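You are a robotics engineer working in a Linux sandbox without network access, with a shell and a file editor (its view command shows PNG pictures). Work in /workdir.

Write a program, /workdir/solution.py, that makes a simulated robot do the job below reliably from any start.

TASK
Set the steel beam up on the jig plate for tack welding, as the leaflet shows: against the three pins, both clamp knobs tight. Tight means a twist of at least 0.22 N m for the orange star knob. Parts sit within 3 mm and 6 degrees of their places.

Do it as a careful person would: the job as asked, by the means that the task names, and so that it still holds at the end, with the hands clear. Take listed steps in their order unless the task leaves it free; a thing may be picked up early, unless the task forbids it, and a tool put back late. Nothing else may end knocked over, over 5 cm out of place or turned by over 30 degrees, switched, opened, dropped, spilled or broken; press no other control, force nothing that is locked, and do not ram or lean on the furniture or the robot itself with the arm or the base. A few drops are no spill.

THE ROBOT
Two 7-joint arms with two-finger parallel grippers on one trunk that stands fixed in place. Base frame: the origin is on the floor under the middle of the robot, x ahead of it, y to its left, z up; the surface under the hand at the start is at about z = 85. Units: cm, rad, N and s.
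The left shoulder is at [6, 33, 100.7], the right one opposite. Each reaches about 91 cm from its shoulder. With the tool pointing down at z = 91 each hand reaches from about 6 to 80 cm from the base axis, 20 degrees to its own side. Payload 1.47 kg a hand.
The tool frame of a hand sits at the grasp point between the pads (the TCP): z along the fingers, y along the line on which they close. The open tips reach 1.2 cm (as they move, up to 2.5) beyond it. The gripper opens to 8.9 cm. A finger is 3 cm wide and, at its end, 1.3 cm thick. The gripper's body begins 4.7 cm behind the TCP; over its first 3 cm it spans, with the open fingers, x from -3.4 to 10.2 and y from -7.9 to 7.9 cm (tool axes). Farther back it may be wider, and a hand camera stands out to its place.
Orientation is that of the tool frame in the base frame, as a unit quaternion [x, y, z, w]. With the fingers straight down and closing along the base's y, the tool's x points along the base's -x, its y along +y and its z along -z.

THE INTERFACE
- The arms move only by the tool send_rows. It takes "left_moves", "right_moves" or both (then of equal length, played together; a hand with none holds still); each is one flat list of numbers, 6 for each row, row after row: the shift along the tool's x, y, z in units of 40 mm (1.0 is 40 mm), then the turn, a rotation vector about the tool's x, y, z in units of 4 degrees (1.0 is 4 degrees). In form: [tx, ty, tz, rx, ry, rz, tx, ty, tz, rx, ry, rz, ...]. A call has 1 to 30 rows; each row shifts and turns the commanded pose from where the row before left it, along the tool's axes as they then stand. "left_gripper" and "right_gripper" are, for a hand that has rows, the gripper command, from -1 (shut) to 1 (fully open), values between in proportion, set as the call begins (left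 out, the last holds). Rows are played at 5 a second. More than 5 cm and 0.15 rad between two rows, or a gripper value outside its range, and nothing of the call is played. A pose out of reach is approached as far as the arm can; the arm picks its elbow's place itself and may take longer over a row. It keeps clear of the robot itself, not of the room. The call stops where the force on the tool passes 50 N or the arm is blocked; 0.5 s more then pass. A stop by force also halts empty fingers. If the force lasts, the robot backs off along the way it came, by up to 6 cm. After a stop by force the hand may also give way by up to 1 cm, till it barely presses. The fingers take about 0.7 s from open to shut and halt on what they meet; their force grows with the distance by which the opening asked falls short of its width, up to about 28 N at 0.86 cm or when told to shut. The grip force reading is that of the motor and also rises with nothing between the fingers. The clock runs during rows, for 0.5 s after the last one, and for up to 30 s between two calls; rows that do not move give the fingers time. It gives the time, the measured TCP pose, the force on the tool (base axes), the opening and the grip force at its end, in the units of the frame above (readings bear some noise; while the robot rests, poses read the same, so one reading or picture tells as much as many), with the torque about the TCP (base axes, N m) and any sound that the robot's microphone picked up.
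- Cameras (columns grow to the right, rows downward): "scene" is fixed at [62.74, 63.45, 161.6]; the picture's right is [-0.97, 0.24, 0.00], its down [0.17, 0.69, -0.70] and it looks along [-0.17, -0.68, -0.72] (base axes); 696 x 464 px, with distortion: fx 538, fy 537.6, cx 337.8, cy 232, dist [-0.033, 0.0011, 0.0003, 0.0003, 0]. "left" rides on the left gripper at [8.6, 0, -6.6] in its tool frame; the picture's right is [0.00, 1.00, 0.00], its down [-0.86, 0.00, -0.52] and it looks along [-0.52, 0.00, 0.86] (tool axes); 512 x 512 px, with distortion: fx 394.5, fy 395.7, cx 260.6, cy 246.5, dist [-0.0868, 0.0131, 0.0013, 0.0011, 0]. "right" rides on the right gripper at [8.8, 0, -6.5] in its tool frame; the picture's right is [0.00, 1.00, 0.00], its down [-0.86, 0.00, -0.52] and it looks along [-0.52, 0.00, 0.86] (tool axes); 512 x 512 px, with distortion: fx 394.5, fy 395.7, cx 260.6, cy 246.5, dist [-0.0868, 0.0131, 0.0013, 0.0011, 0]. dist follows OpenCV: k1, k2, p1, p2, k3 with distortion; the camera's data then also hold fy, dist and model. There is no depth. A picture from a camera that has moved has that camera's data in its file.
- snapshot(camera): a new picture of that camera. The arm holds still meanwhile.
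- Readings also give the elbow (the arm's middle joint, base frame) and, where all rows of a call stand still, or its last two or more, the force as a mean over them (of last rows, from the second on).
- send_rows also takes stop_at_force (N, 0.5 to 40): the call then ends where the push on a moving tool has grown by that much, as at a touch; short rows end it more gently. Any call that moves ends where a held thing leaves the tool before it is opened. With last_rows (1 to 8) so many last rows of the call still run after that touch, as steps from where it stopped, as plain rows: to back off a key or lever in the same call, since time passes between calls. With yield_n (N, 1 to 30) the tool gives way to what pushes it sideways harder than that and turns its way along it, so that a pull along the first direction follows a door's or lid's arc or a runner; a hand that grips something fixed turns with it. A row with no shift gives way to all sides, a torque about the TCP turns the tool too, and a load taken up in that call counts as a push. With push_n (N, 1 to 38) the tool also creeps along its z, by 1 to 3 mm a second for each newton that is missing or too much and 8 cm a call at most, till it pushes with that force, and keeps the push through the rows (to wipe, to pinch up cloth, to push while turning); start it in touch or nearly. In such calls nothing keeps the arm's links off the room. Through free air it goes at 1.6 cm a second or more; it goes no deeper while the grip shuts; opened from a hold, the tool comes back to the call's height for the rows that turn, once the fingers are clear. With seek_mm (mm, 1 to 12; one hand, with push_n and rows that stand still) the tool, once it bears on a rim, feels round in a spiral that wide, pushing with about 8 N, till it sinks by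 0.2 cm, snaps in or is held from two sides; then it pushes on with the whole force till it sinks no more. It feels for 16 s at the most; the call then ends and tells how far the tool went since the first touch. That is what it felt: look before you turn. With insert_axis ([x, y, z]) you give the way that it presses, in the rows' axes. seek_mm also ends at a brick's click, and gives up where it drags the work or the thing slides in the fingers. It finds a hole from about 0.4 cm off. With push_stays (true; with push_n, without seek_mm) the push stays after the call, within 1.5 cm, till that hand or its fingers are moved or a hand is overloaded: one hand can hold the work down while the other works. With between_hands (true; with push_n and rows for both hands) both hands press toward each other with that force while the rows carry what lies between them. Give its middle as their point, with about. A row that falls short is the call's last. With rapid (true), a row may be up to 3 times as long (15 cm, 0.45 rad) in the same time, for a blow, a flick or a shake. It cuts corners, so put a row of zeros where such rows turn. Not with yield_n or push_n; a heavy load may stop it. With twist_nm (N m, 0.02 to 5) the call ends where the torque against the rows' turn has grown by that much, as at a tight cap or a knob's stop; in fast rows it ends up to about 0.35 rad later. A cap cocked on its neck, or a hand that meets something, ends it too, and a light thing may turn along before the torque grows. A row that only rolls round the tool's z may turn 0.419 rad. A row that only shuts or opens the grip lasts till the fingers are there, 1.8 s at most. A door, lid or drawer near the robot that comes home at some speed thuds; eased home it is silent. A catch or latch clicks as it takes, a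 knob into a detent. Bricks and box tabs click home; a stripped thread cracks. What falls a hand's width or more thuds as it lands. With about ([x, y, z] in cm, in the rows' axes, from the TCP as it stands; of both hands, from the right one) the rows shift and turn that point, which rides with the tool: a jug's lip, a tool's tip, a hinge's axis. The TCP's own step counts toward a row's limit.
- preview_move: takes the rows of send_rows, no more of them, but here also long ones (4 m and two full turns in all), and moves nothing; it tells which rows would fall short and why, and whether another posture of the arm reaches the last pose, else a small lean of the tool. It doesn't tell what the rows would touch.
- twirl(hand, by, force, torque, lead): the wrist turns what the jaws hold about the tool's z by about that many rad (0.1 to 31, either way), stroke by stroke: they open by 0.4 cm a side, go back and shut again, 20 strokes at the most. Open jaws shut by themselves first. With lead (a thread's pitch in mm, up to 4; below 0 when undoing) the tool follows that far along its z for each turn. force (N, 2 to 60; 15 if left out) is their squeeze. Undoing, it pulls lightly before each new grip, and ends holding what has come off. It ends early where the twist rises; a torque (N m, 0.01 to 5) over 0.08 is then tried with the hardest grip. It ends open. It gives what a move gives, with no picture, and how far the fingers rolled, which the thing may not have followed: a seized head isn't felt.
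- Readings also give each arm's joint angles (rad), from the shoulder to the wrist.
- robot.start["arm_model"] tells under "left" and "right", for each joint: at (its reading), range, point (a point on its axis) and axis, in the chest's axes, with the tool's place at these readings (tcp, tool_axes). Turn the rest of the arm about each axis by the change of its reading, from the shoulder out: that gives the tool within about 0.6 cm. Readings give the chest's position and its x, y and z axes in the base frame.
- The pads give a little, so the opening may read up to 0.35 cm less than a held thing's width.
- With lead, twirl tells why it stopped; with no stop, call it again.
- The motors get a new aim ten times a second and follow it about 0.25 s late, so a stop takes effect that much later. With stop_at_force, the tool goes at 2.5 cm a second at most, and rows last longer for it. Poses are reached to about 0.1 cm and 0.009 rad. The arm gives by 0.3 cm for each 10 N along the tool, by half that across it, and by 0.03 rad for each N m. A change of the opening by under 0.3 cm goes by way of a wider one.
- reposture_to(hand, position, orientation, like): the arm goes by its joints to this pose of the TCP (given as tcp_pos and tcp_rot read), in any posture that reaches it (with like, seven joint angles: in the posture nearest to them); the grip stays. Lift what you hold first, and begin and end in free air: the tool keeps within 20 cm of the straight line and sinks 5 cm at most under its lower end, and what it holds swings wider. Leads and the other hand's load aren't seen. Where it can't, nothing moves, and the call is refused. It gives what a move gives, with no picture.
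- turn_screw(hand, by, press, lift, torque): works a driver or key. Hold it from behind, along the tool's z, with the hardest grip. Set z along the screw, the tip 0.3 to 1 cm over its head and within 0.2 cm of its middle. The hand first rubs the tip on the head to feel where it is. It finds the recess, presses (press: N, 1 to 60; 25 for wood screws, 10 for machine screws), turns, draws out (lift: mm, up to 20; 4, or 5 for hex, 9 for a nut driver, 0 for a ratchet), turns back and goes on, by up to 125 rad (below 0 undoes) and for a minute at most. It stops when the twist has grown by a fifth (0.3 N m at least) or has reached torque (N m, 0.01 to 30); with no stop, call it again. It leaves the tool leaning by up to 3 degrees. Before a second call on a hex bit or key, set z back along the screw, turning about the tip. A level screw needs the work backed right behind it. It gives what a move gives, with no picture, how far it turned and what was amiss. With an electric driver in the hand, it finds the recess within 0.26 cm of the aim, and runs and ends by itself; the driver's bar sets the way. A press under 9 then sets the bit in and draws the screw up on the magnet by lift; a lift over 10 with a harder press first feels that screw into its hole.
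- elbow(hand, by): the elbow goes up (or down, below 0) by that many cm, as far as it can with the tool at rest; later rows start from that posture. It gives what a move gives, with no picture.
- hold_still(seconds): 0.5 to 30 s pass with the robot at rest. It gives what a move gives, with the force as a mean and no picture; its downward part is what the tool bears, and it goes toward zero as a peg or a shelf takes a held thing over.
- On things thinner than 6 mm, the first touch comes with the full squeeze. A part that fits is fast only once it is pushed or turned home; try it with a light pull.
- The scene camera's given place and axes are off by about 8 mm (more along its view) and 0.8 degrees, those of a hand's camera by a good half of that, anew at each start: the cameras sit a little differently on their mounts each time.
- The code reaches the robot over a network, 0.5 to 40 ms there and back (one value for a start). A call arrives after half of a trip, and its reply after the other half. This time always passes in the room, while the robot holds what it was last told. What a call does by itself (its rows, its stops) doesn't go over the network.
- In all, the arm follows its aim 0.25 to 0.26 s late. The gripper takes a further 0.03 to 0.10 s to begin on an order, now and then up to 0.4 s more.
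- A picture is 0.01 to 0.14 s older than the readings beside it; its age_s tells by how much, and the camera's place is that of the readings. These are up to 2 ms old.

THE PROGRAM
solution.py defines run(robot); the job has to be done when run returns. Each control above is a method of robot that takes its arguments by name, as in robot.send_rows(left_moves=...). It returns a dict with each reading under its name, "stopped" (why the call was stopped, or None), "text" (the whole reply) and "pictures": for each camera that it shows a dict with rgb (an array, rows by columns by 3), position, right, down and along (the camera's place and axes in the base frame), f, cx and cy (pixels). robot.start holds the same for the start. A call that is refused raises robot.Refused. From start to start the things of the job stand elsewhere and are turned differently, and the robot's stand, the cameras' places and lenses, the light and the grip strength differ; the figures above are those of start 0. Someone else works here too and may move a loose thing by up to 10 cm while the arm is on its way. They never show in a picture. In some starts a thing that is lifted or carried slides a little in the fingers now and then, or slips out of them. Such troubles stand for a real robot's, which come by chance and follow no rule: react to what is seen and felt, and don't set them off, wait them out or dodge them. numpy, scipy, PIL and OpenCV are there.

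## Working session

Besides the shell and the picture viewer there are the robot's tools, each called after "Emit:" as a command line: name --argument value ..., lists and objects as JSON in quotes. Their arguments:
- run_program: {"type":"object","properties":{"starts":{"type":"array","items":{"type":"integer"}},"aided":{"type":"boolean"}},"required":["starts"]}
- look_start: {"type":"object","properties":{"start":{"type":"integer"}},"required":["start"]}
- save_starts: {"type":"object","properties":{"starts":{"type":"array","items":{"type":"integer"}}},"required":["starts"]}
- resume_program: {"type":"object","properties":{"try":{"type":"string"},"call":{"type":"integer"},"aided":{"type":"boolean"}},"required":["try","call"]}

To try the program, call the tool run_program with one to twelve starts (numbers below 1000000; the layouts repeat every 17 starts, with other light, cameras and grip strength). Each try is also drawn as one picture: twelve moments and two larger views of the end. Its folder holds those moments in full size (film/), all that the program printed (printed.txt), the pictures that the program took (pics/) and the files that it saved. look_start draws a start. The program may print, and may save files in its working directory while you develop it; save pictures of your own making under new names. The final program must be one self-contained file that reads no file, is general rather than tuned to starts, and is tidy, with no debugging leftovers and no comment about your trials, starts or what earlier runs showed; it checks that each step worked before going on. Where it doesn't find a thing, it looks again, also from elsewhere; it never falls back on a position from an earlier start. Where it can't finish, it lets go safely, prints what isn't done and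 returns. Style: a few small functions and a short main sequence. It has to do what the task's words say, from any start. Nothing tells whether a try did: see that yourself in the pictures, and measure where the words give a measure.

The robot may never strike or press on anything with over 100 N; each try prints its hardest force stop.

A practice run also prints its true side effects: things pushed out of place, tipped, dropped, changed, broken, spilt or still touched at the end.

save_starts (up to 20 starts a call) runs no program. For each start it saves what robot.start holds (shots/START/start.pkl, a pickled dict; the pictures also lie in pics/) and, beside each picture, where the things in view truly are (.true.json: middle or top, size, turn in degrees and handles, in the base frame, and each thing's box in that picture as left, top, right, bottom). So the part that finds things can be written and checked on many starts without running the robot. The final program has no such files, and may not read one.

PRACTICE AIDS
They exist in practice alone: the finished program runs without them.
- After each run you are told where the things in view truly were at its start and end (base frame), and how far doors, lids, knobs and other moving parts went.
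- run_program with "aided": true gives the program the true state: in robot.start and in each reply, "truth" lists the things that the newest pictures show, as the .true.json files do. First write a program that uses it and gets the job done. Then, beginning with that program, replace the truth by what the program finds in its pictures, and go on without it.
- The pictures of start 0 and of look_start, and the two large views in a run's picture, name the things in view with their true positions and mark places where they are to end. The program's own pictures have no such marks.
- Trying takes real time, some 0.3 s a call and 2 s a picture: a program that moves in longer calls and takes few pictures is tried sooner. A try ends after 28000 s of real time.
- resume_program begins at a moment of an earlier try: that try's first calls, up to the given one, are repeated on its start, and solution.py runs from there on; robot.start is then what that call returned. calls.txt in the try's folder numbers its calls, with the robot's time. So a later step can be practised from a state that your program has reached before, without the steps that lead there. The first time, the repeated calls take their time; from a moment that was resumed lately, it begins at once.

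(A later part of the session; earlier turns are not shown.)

```bash
cd /workdir/dev; cat src/c_*.py src/d_*.py
```

```text
# ---------------------------------------------------------------- seeing

class View:
    """One picture: where it was taken from, its colour gradients, and the fingers that show in it."""

    def __init__(self, picture, mount=None, tool=None, opening=0.0):
        axes = np.array([picture["right"], picture["down"], picture["along"]], float).T
        self.stated = shift(*picture["position"])
        self.stated[:3, :3] = Rotation.from_matrix(axes).as_matrix()
        self.mount = np.eye(4) if mount is None else mount
        self.focus = np.array([picture["f"], picture.get("fy", picture["f"])])
        self.middle = np.array([picture["cx"], picture["cy"]])
        self.dist = picture.get("dist", np.zeros(5))
        self.colour = cv2.GaussianBlur(np.asarray(picture["rgb"], np.float32), (0, 0), 0.8)
        self.size = np.array(self.colour.shape[1::-1])
        self.slopes = [cv2.Sobel(self.colour, cv2.CV_32F, 1 - i, i, scale=1 / 8) for i in (0, 1)]
        gx, gy = self.slopes
        power = (gx * gx + gy * gy).sum(2)
        self.faint = float(np.clip(2.5 * np.sqrt(np.percentile(power, 40)), 3.0, 7.0))
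        doubled = np.dstack([(gx * gx - gy * gy).sum(2), 2 * (gx * gy).sum(2)])
        self.edges = doubled / (power + (2 * self.faint) ** 2)[..., None]
        self.tool = tool  #dbg
        self.finger_corners = [] if tool is None else [carry(tool, b) for b in finger_blocks(opening)]
        self.fingers = np.reshape([faces(b) - [0, 0, 0, 0.12] for b in self.finger_corners], (-1, 12, 4))

    @property
    def camera(self):
        return self.stated @ self.mount

    def project(self, points, camera=None):
        local = carry(inv(self.camera if camera is None else camera), points)
        x, y = np.moveaxis((local[..., :2] / local[..., 2:].clip(0.1)).clip(-1.3, 1.3), -1, 0)
        k1, k2, p1, p2, k3 = self.dist
        r2 = x * x + y * y
        bend = 1 + r2 * (k1 + r2 * (k2 + r2 * k3))
        u = x * bend + 2 * p1 * x * y + p2 * (r2 + 2 * x * x)
        v = y * bend + p1 * (r2 + 2 * y * y) + 2 * p2 * x * y
        return np.stack([u, v], -1) * self.focus + self.middle

    def shows(self, points, solids=()):
        pixels = self.project(points)
        seen = ((pixels > 4) & (pixels < self.size - 5)).all(-1)
        blockers = np.concatenate([self.fingers, *solids])
        if seen.any() and len(blockers):
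            seen[seen] = ~hidden(points[seen], self.camera[:3, 3], blockers)
        return seen

    def trace(self, thing, others):
        """The thing's visible edge points (in its own frame), their pixels and their normals in the picture."""
        points, tangents = thing.shape.outline(carry(inv(thing.pose), self.camera[:3, 3]))
        solids = [thing.solids] + [t.solids for t in others if t is not thing]
        seen = self.shows(carry(thing.pose, points), solids)
        points, tangents = points[seen], tangents[seen]
        pixels = self.project(carry(thing.pose, points))
        along = unit(self.project(carry(thing.pose, points + 0.02 * tangents)) - pixels)
        return points, pixels, along[:, ::-1] * [1, -1]

    def strange_edges(self, known, blur):
        """The edges that no known thing accounts for, spread out, and where the fingers leave the view free."""
        strange, free = np.ones(self.size[::-1], np.float32), np.ones(self.size[::-1], np.float32)
        for thing in known:
            for pixel in self.trace(thing, known)[1]:
                cv2.circle(strange, np.rint(pixel).astype(int).tolist(), 3, 0, -1)
        for block in self.finger_corners:
            outline = cv2.convexHull(self.project(block).astype(np.int32))
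            cv2.polylines(cv2.fillConvexPoly(free, outline, 0), [outline], True, 0, 9)
        spread = cv2.GaussianBlur(self.edges * (strange * free)[..., None], (0, 0), blur)
        spread /= np.hypot(norm(spread, axis=2), 0.6 / (1 + blur))[..., None]
        return np.dstack([spread, free])

    def nearest_edges(self, pixels, normals, reach):
        """How far along each normal the likeliest edge lies, and how clear it is (0 to 1)."""
        steps = np.arange(-reach - 0.5, reach + 0.6, 0.25)
        spots = pixels[:, None] + normals[:, None] * steps[:, None]
        gx, gy = (sample(g, spots, cv2.INTER_CUBIC) for g in self.slopes)
        nx, ny = normals.T[:, :, None, None]
        across, along = norm(gx * nx + gy * ny, axis=2), norm(gx * ny - gy * nx, axis=2)
        peak = (across >= np.roll(across, 1, 1)) & (across >= np.roll(across, -1, 1)) & (across > 1.7 * along)
        peak[:, [0, -1]] = False
        clear = peak * across ** 2 / (across ** 2 + self.faint ** 2)
        best = (clear * across ** 0.3 * np.exp(-0.5 * (steps / reach) ** 2)).argmax(1)
        return steps[best], clear[np.arange(len(best)), best]

    def edge_score(self, outlines, normals):
        """How well each of many outlines, all with the same normals, lies on the edges of the picture."""
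        nx, ny = normals.T
        return (sample(self.edges, outlines) * np.c_[nx * nx - ny * ny, 2 * nx * ny]).sum((1, 2)) / (len(normals) + 6)

    def best_offset(self, pixels, normals, reach):
        """The shift in the picture that lays an outline best on the edges there."""
        offsets = grid(*[np.arange(-reach, reach + 1, 1.5)] * 2)
        return offsets[np.argmax(self.edge_score(pixels + offsets[:, None], normals) - 0.02 * norm(offsets, axis=1) / reach)]


def sample(image, pixels, method=cv2.INTER_LINEAR):
    return cv2.remap(image, np.asarray(pixels, np.float32), None, method)


RESTING = np.array([1, 1, 0, 0, 0, 0.2])
LOOSE = np.array([1, 1, 0.5, 0.2, 0.2, 0.2])
MOUNT = np.array([0.5, 0.5, 0.5, 0.01, 0.01, 0.01])
FIXED = np.zeros(6)


def align(things, views, others, spread, frame=None, mount_spread=FIXED, capture=0, reaches=(4, 3, 2, 2)):
    """Moves things, as one body, and perhaps the camera's mount till their edges lie on those in the views.

    spread says how far the body may be off, along and about the axes of frame (level, if none is given).
    """
    frame = shift(*things[0].centre) if frame is None else frame
    poses, mount = [t.pose for t in things], views[0].mount.copy()
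    scale = np.r_[spread, mount_spread]
    if len(things) == 1 and not things[0].shape.folds and abs(frame[:3, 2] @ poses[0][:3, 2]) > 0.9:
        scale[5] = 0
    free = np.flatnonzero(scale)

    def settle(x):
        step = np.zeros(12)
        step[free] = x * scale[free]
        for thing, pose in zip(things, poses):
            thing.pose = frame @ twist(step[:6]) @ inv(frame) @ pose
        if mount_spread.any():
            views[0].mount[:] = mount @ twist(step[6:])

    def misfit(x):
        settle(x)
        return np.concatenate([((v.project(carry(t.pose, points)) - found) * normals).sum(1)
                               for v, t, points, found, normals, _ in matches])

    x = np.zeros(len(free))
    for number, reach in enumerate(reaches):
        matches = match_edges(things, views, others, reach, capture if number == 0 else 0)
        if not matches:
            break
        clear = np.concatenate([m[-1] for m in matches])
        first = misfit(x)
        slopes = np.array([misfit(x + 1e-3 * e) - first for e in np.eye(len(x))]).T / 1e-3
        change, weight = np.zeros(len(x)), 0.3 * clear
        for width in (2.0, 1.0, 0.5, 0.3, 0.3):
            normal = slopes.T * weight
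            change = -np.linalg.solve(normal @ slopes + np.eye(len(x)), normal @ first + x)
            weight = 0.3 * clear / (1 + ((first + slopes @ change) / (width * reach)) ** 2)
        x = x + change
        settle(x)


def match_edges(things, views, others, reach, capture):
    """For each thing in each view: edge points, where they were found, their normals and how clear they are."""
    matches = []
    for view in views:
        traces = [(t, *view.trace(t, others)) for t in things]
        traces = [t for t in traces if len(t[1]) >= 8]
        offset = np.zeros(2)
        if capture and traces:
            offset = view.best_offset(*(np.vstack([t[i] for t in traces]) for i in (2, 3)), capture)
        for thing, points, pixels, normals in traces:
            distance, clear = view.nearest_edges(pixels + offset, normals, reach)
            matches.append((view, thing, points, pixels + offset + normals * distance[:, None], normals, clear))
    return matches


def agreement(things, views, others):
    """The share of the things' visible edges that the views show where they should be."""
    clear = [m[-1] for m in match_edges(things, views, others, 1.0, 0)]
    return float(np.concatenate(clear).sum() / (sum(map(len, clear)) + 6)) if clear else 0.0


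class EdgeField:
    """How clearly some views show an edge at each point of a box over the bench, for any direction of that edge."""

    def __init__(self, views, centre, half, heights, cell, known=(), relief=None):
        steps = np.arange(-half, half, cell)
        self.cell, self.corner = cell, np.array([centre[0] - half, centre[1] - half, heights[0]])
        self.size, self.sights, self.layers = np.array([len(steps), len(steps), len(heights)]), [], {}
        points = np.stack(np.meshgrid(heights, centre[1] + steps, centre[0] + steps, indexing="ij")[::-1], -1)
        points, seen = points.reshape(-1, len(steps), 3), 0
        for view in views:
            local = carry(inv(view.camera), points).astype(np.float32)
            blur = 0.45 * cell * view.focus[0] / norm(view.camera[:3, 3] - centre)
            cosine, sine, free = cv2.split(sample(view.strange_edges(known, blur), view.project(points)))
            self.sights.append((view.camera[:3, :3], *cv2.split(local[..., :2] / local[..., 2:].clip(1)), cosine, sine))
            seen = seen + free
        self.scale = 100 / (0.5 + np.maximum(seen, 0.6 * len(views)))
        if relief:
            self.scale *= relief.depths(points) < 0

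    def along(self, way):
        """The clearness in per cent of edges that run along a vector of whole numbers; below 0 where edges cross it."""
        way = max(tuple(way), tuple(-w for w in way))
        if way not in self.layers:
            total = 0
            for axes, x, y, cosine, sine in self.sights:
                tx, ty, tz = (unit(np.array(way)) @ axes).tolist()
                u, v = tx - x * tz, ty - y * tz
                total = total + (cosine * (v * v - u * u) - 2 * sine * u * v) / (u * u + v * v + 0.1)
            self.layers[way] = (total * self.scale).astype(np.int16).reshape(self.size[::-1])
        return self.layers[way]

    def best_place(self, points, tangents):
        """The shift that lays edge points best on the edges in the box, with its score."""
        cells = np.rint(points / self.cell).astype(int)
        low = cells.min(0)
        nx, ny, nz = (self.size - (cells.max(0) - low)).tolist()
        if min(nx, ny, nz) < 1:
            return 0.0, self.corner
        total = np.zeros((nz, ny, nx), np.int16)
        for (x, y, z), way in zip((cells - low).tolist(), np.rint(3 * tangents).astype(int).tolist()):
            total += self.along(way)[z:z + nz, y:y + ny, x:x + nx]
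        at = np.unravel_index(total.argmax(), total.shape)
        return total[at] / (100 * (len(points) + 10)), self.corner + self.cell * (at[::-1] - low)

    def search(self, shape, tilts=(np.eye(4),), count=1):
        """The likeliest poses, with their scores, of a shape that is tilted in one of some ways and turned any way."""
        found, distinct = [], []
        for tilt in tilts:
            points, tangents = seen_from_above(shape, tilt)
            span = 360 / (shape.folds or 360) if abs(tilt[2, 2]) > 0.999 else 360
            for yaw in np.arange(0, span, min(90 * self.cell / shape.radius, 12)):
                spin = turn(z=yaw)
                score, place = self.best_place(carry(spin, points), carry(spin, tangents))
                found.append((score, shift(*place) @ spin @ tilt))
        for score, pose in sorted(found, key=lambda f: -f[0]):
            if all(mismatch(shape, pose, other) > 1 for _, other in distinct):
                distinct.append((score, pose))
            if len(distinct) == count:
                break
        return distinct


def seen_from_above(shape, tilt):
    """Some of the edge points of a tilted shape that show from all round above it."""
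    points, tangents = shape.outline(100 * tilt[2, :3])
    eyes = carry(inv(tilt), circle(40, 100, sides=4))
    kept = np.flatnonzero(sum(hidden(points, eye, shape.solids) for eye in eyes) <= 1)
    kept = kept[::1 + len(kept) // (90 if shape.radius < 12 else 250)]
    return carry(tilt, points[kept]), carry(tilt, tangents[kept])


@functools.cache
def all_tilts(shape):
    """Enough tilts of a shape to come near to any way in which it can lie."""
    n = np.arange(1500)
    z, a = 1 - (2 * n + 1) / len(n), 2.39996 * n
    ups = np.vstack([np.eye(3)[::-1], -np.eye(3), np.c_[np.sqrt(1 - z * z)[:, None] * np.c_[np.cos(a), np.sin(a)], z]])
    corners, tilts, known = shape.corners - shape.centre, [], np.full((1, len(shape.corners)), np.inf)
    for up in ups:
        if np.ptp(corners @ up) < 8 and abs(known - corners @ up).max(1).min() > min(0.9, 0.25 * shape.radius):
            known = np.vstack([known] + [corners @ (up @ s[:3, :3]) for s in shape.symmetries])
            tilts.append(turn(*unit(np.cross(up, UP) + [1e-6, 0, 0]) * angle(up, UP)))
    return tilts
# ---------------------------------------------------------------- the arms

DOWN = turn(x=180)
HAND, CRANK, STRETCH = 24.68, 7.6, 64.87
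CAMERA_SLANT = np.radians(31)
CAMERA_AT = np.array([8.7, 0, -6.55])


def raised(pose, height):
    return shift(z=height) @ pose


def moved(pose, offset):
    return shift(*offset) @ pose


def eased(count):
    """Shares of a way, for about that many rows at full speed, that start and end gently."""
    pace = np.r_[0.45, np.ones(max(int(np.ceil(count - 0.9)), 0)), 0.45]
    return np.cumsum(pace) / pace.sum()


def rows_through(start, poses):
    """The rows that take the tool from a pose through some others."""
    rows = []
    for before, pose in zip([start, *poses], poses):
        step = inv(before) @ pose
        count = int(max(norm(step[:3, 3]) / 4.9, norm(rotvec(step)) / 0.148)) + 1
        part = twist([0, 0, 0, *rotvec(step) / count])[:3, :3]
        rows += [np.r_[step[:3, 3] @ np.linalg.matrix_power(part, i) / 4, rotvec(step) / np.radians(4)] / count
                 for i in range(count)]
    return rows


@dataclass
class Hold:
    """The width between the pads and the pose of the tool in the part's frame."""
    width: float
    tool: np.ndarray
    cost: float = 0.0
    final: bool = False  # whether the part can be set into the jig like this
    rough: bool = False  # whether the part may have turned between the pads

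    @property
    def room(self):
        """How far over other things the part is carried."""
        return 4.0 if self.rough else 1.2


class Arm:
    """One arm with its gripper, its camera and what it holds."""

    def __init__(self, robot, side):
        self.robot, self.side = robot, side
        self.shoulder = np.add(robot.start["chest position"], robot.start["arm_model"][side]["point"][0])
        self.outward = np.sign(self.shoulder[1])
        self.mount = np.eye(4)
        self.load = self.hold = None
        self.read(robot.start)

    def read(self, reply):
        self.pose = shift(*reply[self.side + "_tcp_pos"])
        self.pose[:3, :3] = Rotation.from_quat(reply[self.side + "_tcp_rot"]).as_matrix()
        self.opening = reply[self.side + "_gripper_width"]
        self.joints = np.array(reply[self.side + "_joint angles"])
        self.force, self.torque = np.array(reply[self.side + "_force"]), np.array(reply[self.side + "_wrist_torque"])
        if self.load:
            self.load.pose = self.pose @ inv(self.hold.tool)
        return reply

    @property
    def hand(self):
        return Thing(hand_shape(round(self.opening, 1)), self.pose)

    def spare_reach(self, tool):
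        """How much farther the arm could stretch at this pose (or at each of many)."""
        axis = tool[..., :3, 2]
        wrist = tool[..., :3, 3] - HAND * axis - self.shoulder
        return STRETCH - np.hypot((wrist * axis).sum(-1), norm(np.cross(wrist, axis), axis=-1) - CRANK)

    @property
    def easy_roll(self):
        return np.clip(self.roll(self.pose), 60, 300)

    def bearing(self, position):
        back = self.shoulder - position
        return np.degrees(np.arctan2(back[..., 1], back[..., 0]))

    def roll(self, tool):
        """The hand's turn about its axis. The wrist cannot pass 0, where the camera is toward the shoulder."""
        x = tool[..., :2, 0] + tool[..., :2, 2] * tool[..., 2:3, 0] / (1.0001 - tool[..., 2:3, 2])
        return (np.degrees(np.arctan2(x[..., 1], x[..., 0])) - self.bearing(tool[..., :3, 3])) % 360

    def split(self, tool):
        """A pose as position, lean and roll."""
        lean = unit(np.cross(-UP, tool[:3, 2])) * angle(-UP, tool[:3, 2])
        return np.r_[tool[:3, 3], lean[:2], self.roll(tool)]

    def join(self, q):
        return shift(*q[:3]) @ turn(*q[3:5]) @ turn(z=q[5] + self.bearing(q[:3])) @ DOWN

    def within_reach(self, tool, pivot=None):
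        """The pose, leaning outward as far as the arm needs."""
        if pivot is None:
            pivot = (tool @ inv(self.hold.tool))[:3, 3] if self.load else carry(tool, 2 * UP)
        lean = about(pivot, turn(*0.5 * unit(np.cross(pivot - self.shoulder, UP))))
        for _ in range(90):
            if self.spare_reach(tool) > 0.4:
                break
            tool = lean @ tool
        return tool

    def viewpoint(self, target, distance, roll):
        """The pose from which the camera looks at a point."""
        tool = self.join(np.r_[target, 0, 0, roll])
        aimed_at = CAMERA_AT + distance * np.array([-np.sin(CAMERA_SLANT), 0, np.cos(CAMERA_SLANT)])
        return self.within_reach(tool @ shift(*-aimed_at), target)

    def way(self, start, goal, step):
        """Poses from one to another, a row apart."""
        a, b = self.split(start), self.split(goal)
        swing = norm([*(b - a)[3:5], b[5] + self.bearing(b[:3]) - a[5] - self.bearing(a[:3])
                      - 360 * round((self.bearing(b[:3]) - self.bearing(a[:3])) / 360)])
        return [self.join(a + (b - a) * s) for s in eased(max(norm(b[:3] - a[:3]) / step, swing / 7.5))]

    def play(self, poses, opening=None, **options):
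        """Moves through the poses; tells why it stopped, if it did."""
        rows = rows_through(self.pose, poses)
        if opening is not None:
            options[self.side + "_gripper"] = float(np.clip(opening / 4.45 - 1, -1, 1))
        for first in range(0, len(rows), 30):
            options[self.side + "_moves"] = np.ravel(rows[first:first + 30]).tolist()
            stopped = self.read(self.robot.send_rows(**options))["stopped"]
            if self.load and self.opening < self.hold.width - 0.45:
                self.hold = Hold(round(self.opening, 1), self.hold.tool, rough=True)
                raise Trouble(f"the {self.load.shape.name} slipped from the fingers")
            if stopped:
                return stopped
        return None

    def go(self, goal, step, **options):
        """Moves straight to a pose, by so much per row, leaning on the way if it must."""
        return self.play([self.within_reach(p) for p in self.way(self.pose, goal, step)], **options)

    def slide(self, offset, step=2.0, **options):
        """Shifts the tool by so much per row."""
        count = max(1, int(np.ceil(norm(offset) / step)))
        return self.play([moved(self.pose, offset * (i + 1) / count) for i in range(count)], **options)

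    def face_forward(self):
        """Takes the posture in which the elbow leans toward the hand; the hand comes back to its pose."""
        toward = np.radians(self.bearing(self.pose[:3, 3]) % 360 - 180)
        like = [-self.outward * toward, 0.2, 0, 1.6, 0, 1.4, self.joints[6]]
        self.read(self.robot.reposture_to(hand=self.side, position=self.pose[:3, 3].tolist(), like=list(map(float, like)),
                                          orientation=Rotation.from_matrix(self.pose[:3, :3]).as_quat().tolist()))

    def set_opening(self, opening):
        self.play([self.pose], opening)

    def look(self):
        picture = self.robot.snapshot(camera=self.side)["pictures"][self.side]
        return View(picture, self.mount, self.pose, self.opening)
```

```bash
cd /workdir/dev; cat src/e_*.py
```

```text
# ---------------------------------------------------------------- what stands where on the bench

HOLDERS = {
    PIN: [shift(x, -11.5) for x in (-13, -7.4, -1.8)],
    POST: [shift(x, -6) for x in (-13, -7.4)],
    WIDE: [shift(-6, 10.5, 0.9)],
    WEB: [shift(-6, 3.7, -1)],
    NARROW: [shift(-6, -1.2, 0.9)],
    GUSSET: [shift(x, 10, -1.6) for x in (7.5, 12.5)],
    STRAP: [shift(x, -0.5, 1.4) for x in (7.5, 12.5)],
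    KNOB: [shift(x, -11.2) for x in (5.4, 12.2)],
}
BENCH_HEIGHT = 85
SURE = 0.47


@dataclass(eq=False)
class Step:
    """A kind of part and its place in the plate's frame."""
    shape: Shape
    place: np.ndarray


BEAM = shift(-10 + 1.23 + HALF_BEAM, 7.5 - 1.23 - 2.8)
STEPS = ([Step(PIN, shift(*at)) for at in PIN_HOLES]
         + [Step(WIDE, BEAM), Step(WEB, BEAM @ shift(z=0.6))]
         + [Step(GUSSET, BEAM @ shift(x, 0, 0.6)) for x in (-NOTCH, NOTCH)]
         + [Step(POST, shift(*at)) for at in POST_HOLES]
         + [Step(STRAP, shift(*at, 2.0)) for at in STUDS]
         + [Step(KNOB, shift(*at, 3.0)) for at in STUDS]
         + [Step(NARROW, BEAM @ shift(z=5.1))])
ON_BEAM = (WEB, GUSSET, NARROW)


class Bench:
    """The two arms and all that they know of the things before them."""

    def __init__(self, robot):
        self.robot = robot
        self.arms = self.left, self.right = Arm(robot, "left"), Arm(robot, "right")
        self.plate = self.board = self.at_work = None
        self.parts, self.scenery = [], []
        self.dice, self.failures = np.random.default_rng(0), 0

    @property
    def things(self):
        return [t for t in (self.plate, self.board, *self.parts) if t]

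    def fitted(self, *shapes):
        return [p for p in self.parts if p.step and p.shape in shapes]

    def loose(self):
        return [p for p in self.parts if not p.step]

    def missing(self):
        return [s for s, holders in HOLDERS.items() if sum(p.shape is s for p in self.parts) < len(holders)]

    def to_do(self):
        return [step for step in STEPS if all(part.step is not step for part in self.parts)]

    def seat(self, step):
        """Where the part of a step belongs, as the jig now stands."""
        return (self.fitted(WIDE)[0].pose @ inv(BEAM) if step.shape in ON_BEAM else self.plate.pose) @ step.place

    def relief(self, spared=None, more=()):
        return Relief(t for t in (*self.things, *self.scenery, *more) if t is not spared)

    def score(self, things, views):
        return agreement(things, views, self.things)

    def cross(self, arm, goal, opening=None):
        """Moves the hand toward a pose, over the things in the way."""
        relief = self.relief(arm.load, [other.hand for other in self.arms if other is not arm])
        cloud = np.vstack([arm.hand.shape.cloud, hand_shape(round(opening or arm.opening, 1)).cloud]
                          + ([carry(inv(arm.hold.tool), arm.load.shape.cloud)] if arm.load else []))
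        step, room = (2.0, arm.hold.room) if arm.load else (4.0, 1.2)
        poses = [arm.pose] + arm.way(arm.pose, goal, step)
        for _ in range(2):
            lift = np.array([relief.depths(carry(p, cloud), 1.2).max() + room for p in poses]).clip(0)
            apart = abs(np.subtract.outer(*[np.arange(len(poses))] * 2))
            lift = (lift - 0.6 * step * (apart - 1).clip(0)).max(1)
            poses = [arm.within_reach(raised(p, z)) for p, z in zip(poses, lift)]
        goal = arm.within_reach(goal)
        ends = [arm.way(a, b, step) if norm(a - b) > 0.3 else [b] for a, b in ((arm.pose, poses[0]), (poses[-1], goal))]
        note('travel', len(poses), max(p[2, 3] for p in poses))  #dbg
        if arm.play([arm.within_reach(p) for p in ends[0] + poses[1:] + ends[1]], opening):
            raise Trouble(f"the {arm.side} hand met something on its way")

    def travel(self, arm, goal, opening=None):
        """Takes the hand to a pose, by way of a better posture if the shoulder winds toward its end."""
        self.cross(arm, goal, opening)
        if abs(arm.joints[0]) > 2.2:
            near = arm.shoulder + 47 * unit((goal[:3, 3] - arm.shoulder) * [1, 1, 0]) + 13 * UP
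            self.cross(arm, arm.join(np.r_[near, 0, 0, arm.easy_roll]))
            arm.face_forward()
            self.cross(arm, goal)
        if norm((arm.pose - arm.within_reach(goal))[:3, 3]) > 1.5:
            raise Trouble(f"the {arm.side} hand did not get where it was going")

    def park(self, arm):
        """Draws a hand back, high over its own side of the bench."""
        self.travel(arm, arm.join(np.r_[arm.shoulder + [20, 14 * arm.outward, 14], 0, 0, arm.easy_roll]))

    def views_of(self, target, distance, rolls=None):
        """Pictures of a point from the left hand, one for each roll, the nearest roll first."""
        arm, views = self.left, []
        for roll in sorted(rolls or [arm.easy_roll], reverse=bool(arm.easy_roll > 180)):
            tool = arm.viewpoint(target, distance, roll)
            lift = self.relief().depths(carry(tool, hand_shape(8.9).cloud), 1.2).max() + 1.5
            self.travel(arm, raised(tool, max(lift, 0)), 8.9)
            views.append(arm.look())
        return views


def sighting(bench, shape, view, centre, half):
    """The likeliest pose of the plate or the board in a square of the bench, with its score."""
    known = [bench.plate] if shape is BOARD else []
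    field = EdgeField([view], centre, half, [centre[2]], max(0.25, half / 160), known, Relief(known))
    return field.search(shape)[0]


def sightings(bench, shape, level):
    """Where a big thing seems to be in the first pictures, the likeliest first; then in new views."""
    ahead, pictures = np.array([60, 5, level]), bench.robot.start["pictures"].values()
    for _, pose in sorted((sighting(bench, shape, View(p), ahead, 56) for p in pictures), key=lambda found: -found[0]):
        yield pose
    for x, y in ((60, 20), (50, -10), (55, 40)):
        yield sighting(bench, shape, bench.views_of(np.array([x, y, level]), 45)[0], ahead, 56)[1]


def find_big(bench, shape, level, distance):
    """Finds the plate or the board, and gives it with close views of it from three sides."""
    for pose in sightings(bench, shape, level):
        if not 25 < norm(pose[:2, 3] - bench.left.shoulder[:2]) < 85:
            continue
        first, *others = (80, 180, 280)[::1 if bench.left.roll(bench.left.pose) < 200 else -1]
        close = bench.views_of(pose[:3, 3], distance, [first])
        thing = Thing(shape, sighting(bench, shape, close[0], pose[:3, 3], 34)[1])
        align([thing], close, [], np.array([1, 1, 0.5, 0.02, 0.02, 0.1]), reaches=(6, 4, 3, 2))
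        note('find_big', shape.name, thing.pose[:3, 3], heading(thing.pose), agreement([thing], close, []))  #dbg
        if agreement([thing], close, []) > SURE:
            thing.pose = shift(*thing.pose[:2, 3], level) @ turn(z=heading(thing.pose))
            return thing, close + bench.views_of(thing.pose[:3, 3], distance, others)
    raise Trouble(f"the {shape.name} is not to be seen")


def calibrate(bench, views):
    """Fits the plate's place and the way the camera sits on the hand to views of the plate's rings."""
    for capture in (24, 8, 0):
        align([bench.plate], views, bench.things, RESTING, mount_spread=MOUNT, capture=capture)
    note('calibrate', bench.plate.pose[:3, 3], heading(bench.plate.pose), views[0].mount[:3, 3], 100 * rotvec(views[0].mount), [bench.score([bench.plate], [v]) for v in views])  #dbg
    if min(bench.score([bench.plate], [view]) for view in views) < 0.6:
        raise Trouble("the views of the jig plate do not agree")


def feel_plate(bench):
    """Touches the plate's face, to know its height."""
    arm = bench.left
    spots = carry(bench.plate.pose, [(0, -5, 0), (0, 0, 0), (0, 5, 0), (-7.5, 5, 0), (7.5, 5, 0)])
    spot = min(spots, key=lambda p: norm(p - arm.shoulder))
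    tool = arm.within_reach(arm.join(np.r_[spot + 5 * UP, 0, 0, arm.easy_roll]))
    bench.travel(arm, raised(tool, 3), 0)
    arm.go(raised(tool, -0.5), 2)
    touched = arm.slide(-4 * UP, 0.25, stop_at_force=3)
    height = arm.hand.corners[:, 2].min()
    note('feel', height, arm.force, arm.split(arm.pose))  #dbg
    arm.slide(5 * UP)
    if not touched or abs(height - bench.plate.pose[2, 3]) > 1.5:
        raise Trouble("the jig plate is not to be felt")
    bench.plate.pose[2, 3] = height


def line_beside(board, field, distances, span):
    """The nearest long straight edge on the bench that runs along the board, as its y in the board's frame."""
    layer = field.along(np.rint(3 * board[:3, 0]).astype(int).tolist())[0].astype(np.float32)
    places = carry(board, grid(span, distances, [0]))[:, :2].reshape(len(span), -1, 2)
    score = sample(layer, (places - field.corner[:2]) / field.cell).mean(0)
    note('line', distances[score.argmax()], score.max(), distances[np.argmax(score > 0.6 * score.max())])  #dbg
    return distances[np.argmax(score > 0.6 * score.max())] if score.max() > 12 else distances[0]


def find_scenery(bench, views):
    """The bench top up to its near edge, and the leaflet, which leans back behind the board."""
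    board = raised(bench.board.pose, -BOARD_THICKNESS)
    if board[:2, 1] @ board[:2, 3] < 0:
        board = board @ turn(z=180)
    field = EdgeField(views, (bench.board.centre + bench.plate.centre) / 2, 45, [board[2, 3]], 0.2)
    beside = np.linspace(0, carry(inv(board), bench.plate.centre)[0], 60)
    near = line_beside(board, field, -np.arange(17, 35, 0.1), beside)
    far = line_beside(board, field, np.arange(16, 30, 0.1), beside)
    top = grid((-70, 70), (near, 60), (-4, 0))
    leaflet = np.vstack([rectangle((-50, 50), (far + 0.4 * z, far + 20), z) for z in (0, 28)])
    bench.scenery = [Thing(slab_shape("bench top", top), board), Thing(slab_shape("leaflet", leaflet), board)]


def in_holders(bench, board, views):
    """The parts that seem to sit in the holders of a board at this pose, with their scores."""
    found, others = [], [bench.plate, Thing(BOARD, board)]
    for shape, holder in ((shape, holder) for shape in bench.missing() for holder in HOLDERS[shape]):
        part = Thing(shape, board @ holder)
        align([part], views, others, RESTING)
        found.append((agreement([part], views, others), part))
    return found


def is_new(bench, part):
    return all(gap(part, p) > -0.3 and norm(part.centre - p.centre) > 1 for p in bench.parts)


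def adopt_from_holders(bench, views):
    for score, part in in_holders(bench, bench.board.pose, views):
        if score > SURE and part.shape in bench.missing() and is_new(bench, part):
            note('found', part.shape.name, carry(inv(bench.board.pose), part.pose[:3, 3]), heading(inv(bench.board.pose) @ part.pose), score)  #dbg
            bench.parts.append(part)


def can_lie_so(bench, part):
    """Whether a part bears on something, and is no deeper in anything than a hole could take it."""
    others = [t for t in (*bench.things, *bench.scenery) if t is not part]
    depths = -depth_outside(part.cloud, np.concatenate([t.solids for t in others]))
    shank = -min(carry(HOLDERS[part.shape][0], part.shape.corners)[:, 2].min(), 0)
    return -1.0 < depths.max() < 0.45 + shank and np.mean(depths > 0.3) < 0.42


def candidates(bench, shape, views, centre, half):
    """Where a part, lying or standing, fits the unexplained edges round a point; the likeliest first."""
    known = bench.things + [Thing(WHOLE_PLATE, bench.plate.pose), Thing(WHOLE_BOARD, bench.board.pose)]
    cell, level = 0.3 if shape.radius < 4 else 0.4, bench.board.pose[2, 3] - BOARD_THICKNESS
    field = EdgeField(views, centre, half + shape.radius, level + np.arange(0.1, 11, cell), cell, known, bench.relief())
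    found = []
    for _, pose in field.search(shape, all_tilts(shape), 30):
        part = Thing(shape, pose)
        align([part], views, bench.things, LOOSE, reaches=(6, 4, 3, 2, 2))
        if can_lie_so(bench, part):
            found.append((bench.score([part], views), part))
    note('candidates', shape.name, [(s, p.centre) for s, p in sorted(found, key=lambda f: -f[0])[:2]])  #dbg
    return sorted(found, key=lambda f: -f[0])


def settle(bench, part):
    """Takes the small errors of a fit out: of a part that stands upright, or that lies on something."""
    pose = part.pose
    if not part.shape.folds:
        pose = pose @ turn(z=np.degrees(np.arctan2(pose[2, 1], pose[2, 0])))
    if np.radians(angle(pose[:3, 2], UP)) * part.shape.radius < 0.18:
        pose = about(part.centre, turn(*np.degrees(np.cross(pose[:3, 2], UP)))) @ pose
    sunk = bench.relief(part).depths(carry(pose, part.shape.cloud)).max()
    part.pose = raised(pose, sunk) if abs(sunk) < 0.2 else pose


def examine(bench, part, sure=0.54):
    """Looks at a loose part from two sides and fits its pose; tells whether it is there."""
    views = bench.views_of(part.centre, 17 + part.shape.radius, (110, 250))
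    for capture in (12, 0):
        align([part], views, bench.things, LOOSE, capture=capture)
    score = bench.score([part], views)
    settle(bench, part)
    note('examine', part.shape.name, part.centre, 'tilt', angle(part.pose[:3, 2], UP), score, can_lie_so(bench, part))  #dbg
    show(views[-1], bench.things)  #dbg
    return score > sure and can_lie_so(bench, part)


def adopt_from_anywhere(bench, views, centre, half, sure=0.54):
    """Examines the likeliest places of the missing parts round a point."""
    for shape in bench.missing():
        refuted = []
        for score, part in candidates(bench, shape, views, centre, half):
            if score < sure - 0.07 or shape not in bench.missing() or len(refuted) == 3:
                break
            if is_new(bench, part) and all(mismatch(shape, part.pose, pose) > 1 for pose in refuted):
                bench.parts.append(part)
                pose = part.pose
                if not examine(bench, part, sure):
                    bench.parts.remove(part)
                    refuted.append(pose)


def search_bench(bench, near):
    """Looks for the missing parts round a point, then square by square before the leaflet; and once more, less strictly."""
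    top = bench.scenery[0].pose
    first = carry(top, carry(inv(top), near).clip((-38, -14, 1), (12, 14, 1)))
    squares = sorted(carry(top, grid((-38, -16, 6), (-9, 9), [1])), key=lambda c: norm(c - near))
    for sure, rolls in ((0.54, (60, 140, 220, 300)), (0.45, (50, 110, 180, 250, 310))):
        for centre in [first] + squares:
            if bench.missing():
                adopt_from_anywhere(bench, bench.views_of(centre, 30, rolls), centre, 16, sure)
    if bench.missing():
        raise Trouble("not to be seen: " + ", ".join(shape.name for shape in bench.missing()))


def survey(bench):
    """Finds the plate, the board and the parts."""
    bench.plate, bench.board, bench.parts, bench.left.mount[:] = None, None, [], np.eye(4)
    bench.park(bench.right)
    bench.plate, of_plate = find_big(bench, PLATE, BENCH_HEIGHT + PLATE_THICKNESS, 27)
    calibrate(bench, of_plate)
    feel_plate(bench)
    of_plate += bench.views_of(bench.plate.pose[:3, 3], 42)
    calibrate(bench, of_plate)
    bench.board, of_board = find_big(bench, BOARD, bench.plate.pose[2, 3] - PLATE_THICKNESS + BOARD_THICKNESS, 37)
    align([bench.board], of_board, [], RESTING, capture=6)
    bench.board.pose = max(bench.board.pose @ BOARD.symmetries,
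                           key=lambda pose: sum(score for score, _ in in_holders(bench, pose, of_board)))
    find_scenery(bench, of_plate + of_board)
    adopt_from_holders(bench, of_board)
    adopt_from_anywhere(bench, of_board, bench.board.centre, 20)
    search_bench(bench, carry(bench.scenery[1].pose, (-24, 8, 0)))


def follow(bench, group, views, spread, capture):
    """Fits the place of things that go together to some views, unless that fits badly; tells whether it fits."""
    before = [thing.pose for thing in group]
    align(group, views, bench.things, spread, capture=capture)
    score = bench.score(group, views)
    note('follow', group[0].shape.name, group[0].pose[:3, 3] - before[0][:3, 3], heading(inv(before[0]) @ group[0].pose), score)  #dbg
    if score < SURE:
        for thing, pose in zip(group, before):
            thing.pose = pose
    return score >= SURE


def relocate(bench, base, riders, distance):
    """Finds the plate or the board anew, with the parts on it, and gives the views of it."""
    start, offsets = base.pose, [inv(base.pose) @ rider.pose for rider in riders]
    for farther in (0, 12):
        views = bench.views_of(start[:3, 3], distance + farther, (110, 250))
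        field = EdgeField(views, start[:3, 3], 34, [start[2, 3]], 0.25)
        for _, pose in [(1, start)] + field.search(base.shape, count=6):
            base.pose = min(pose @ BOARD.symmetries, key=lambda p: angle(p[:3, 0], start[:3, 0]))
            align([base], views, [], RESTING, reaches=(6, 4, 3, 2, 2))
            for rider, offset in zip(riders, offsets):
                rider.pose = base.pose @ offset
            note('relocate', base.shape.name, base.pose[:3, 3], heading(base.pose), bench.score([base], views))  #dbg
            if bench.score([base], views) > 0.6:
                return views
    for thing, offset in zip([base, *riders], [np.eye(4), *offsets]):
        thing.pose = start @ offset
    raise Trouble(f"the {base.shape.name} is not to be seen")


def relocate_jig(bench):
    """Finds the plate and the beam on it anew, and forgets the parts of the beam that no longer stand there."""
    views = relocate(bench, bench.plate, bench.fitted(*HOLDERS), 27)
    beam = bench.fitted(WIDE, WEB, GUSSET)
    if beam and not bench.fitted(KNOB):
        if not follow(bench, beam, views, RESTING, 24):
            follow(bench, bench.fitted(WIDE), views, RESTING, 24)
        note('beam', [bench.score([part], views) for part in beam])  #dbg
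        for part in bench.fitted(WEB, GUSSET):
            if bench.score([part], views) < 0.3 or not bench.fitted(WEB):
                bench.parts.remove(part)


def relocate_board(bench):
    """Finds the board anew, forgets the parts that have gone from it, and looks into its empty holders."""
    riders = [p for p in bench.loose() if abs(carry(inv(bench.board.pose), p.centre)[:2]).max() < 16]
    views = relocate(bench, bench.board, riders, 37)
    for part in riders:
        if not follow(bench, [part], views, RESTING, 0):
            bench.parts.remove(part)
    adopt_from_holders(bench, views)
```

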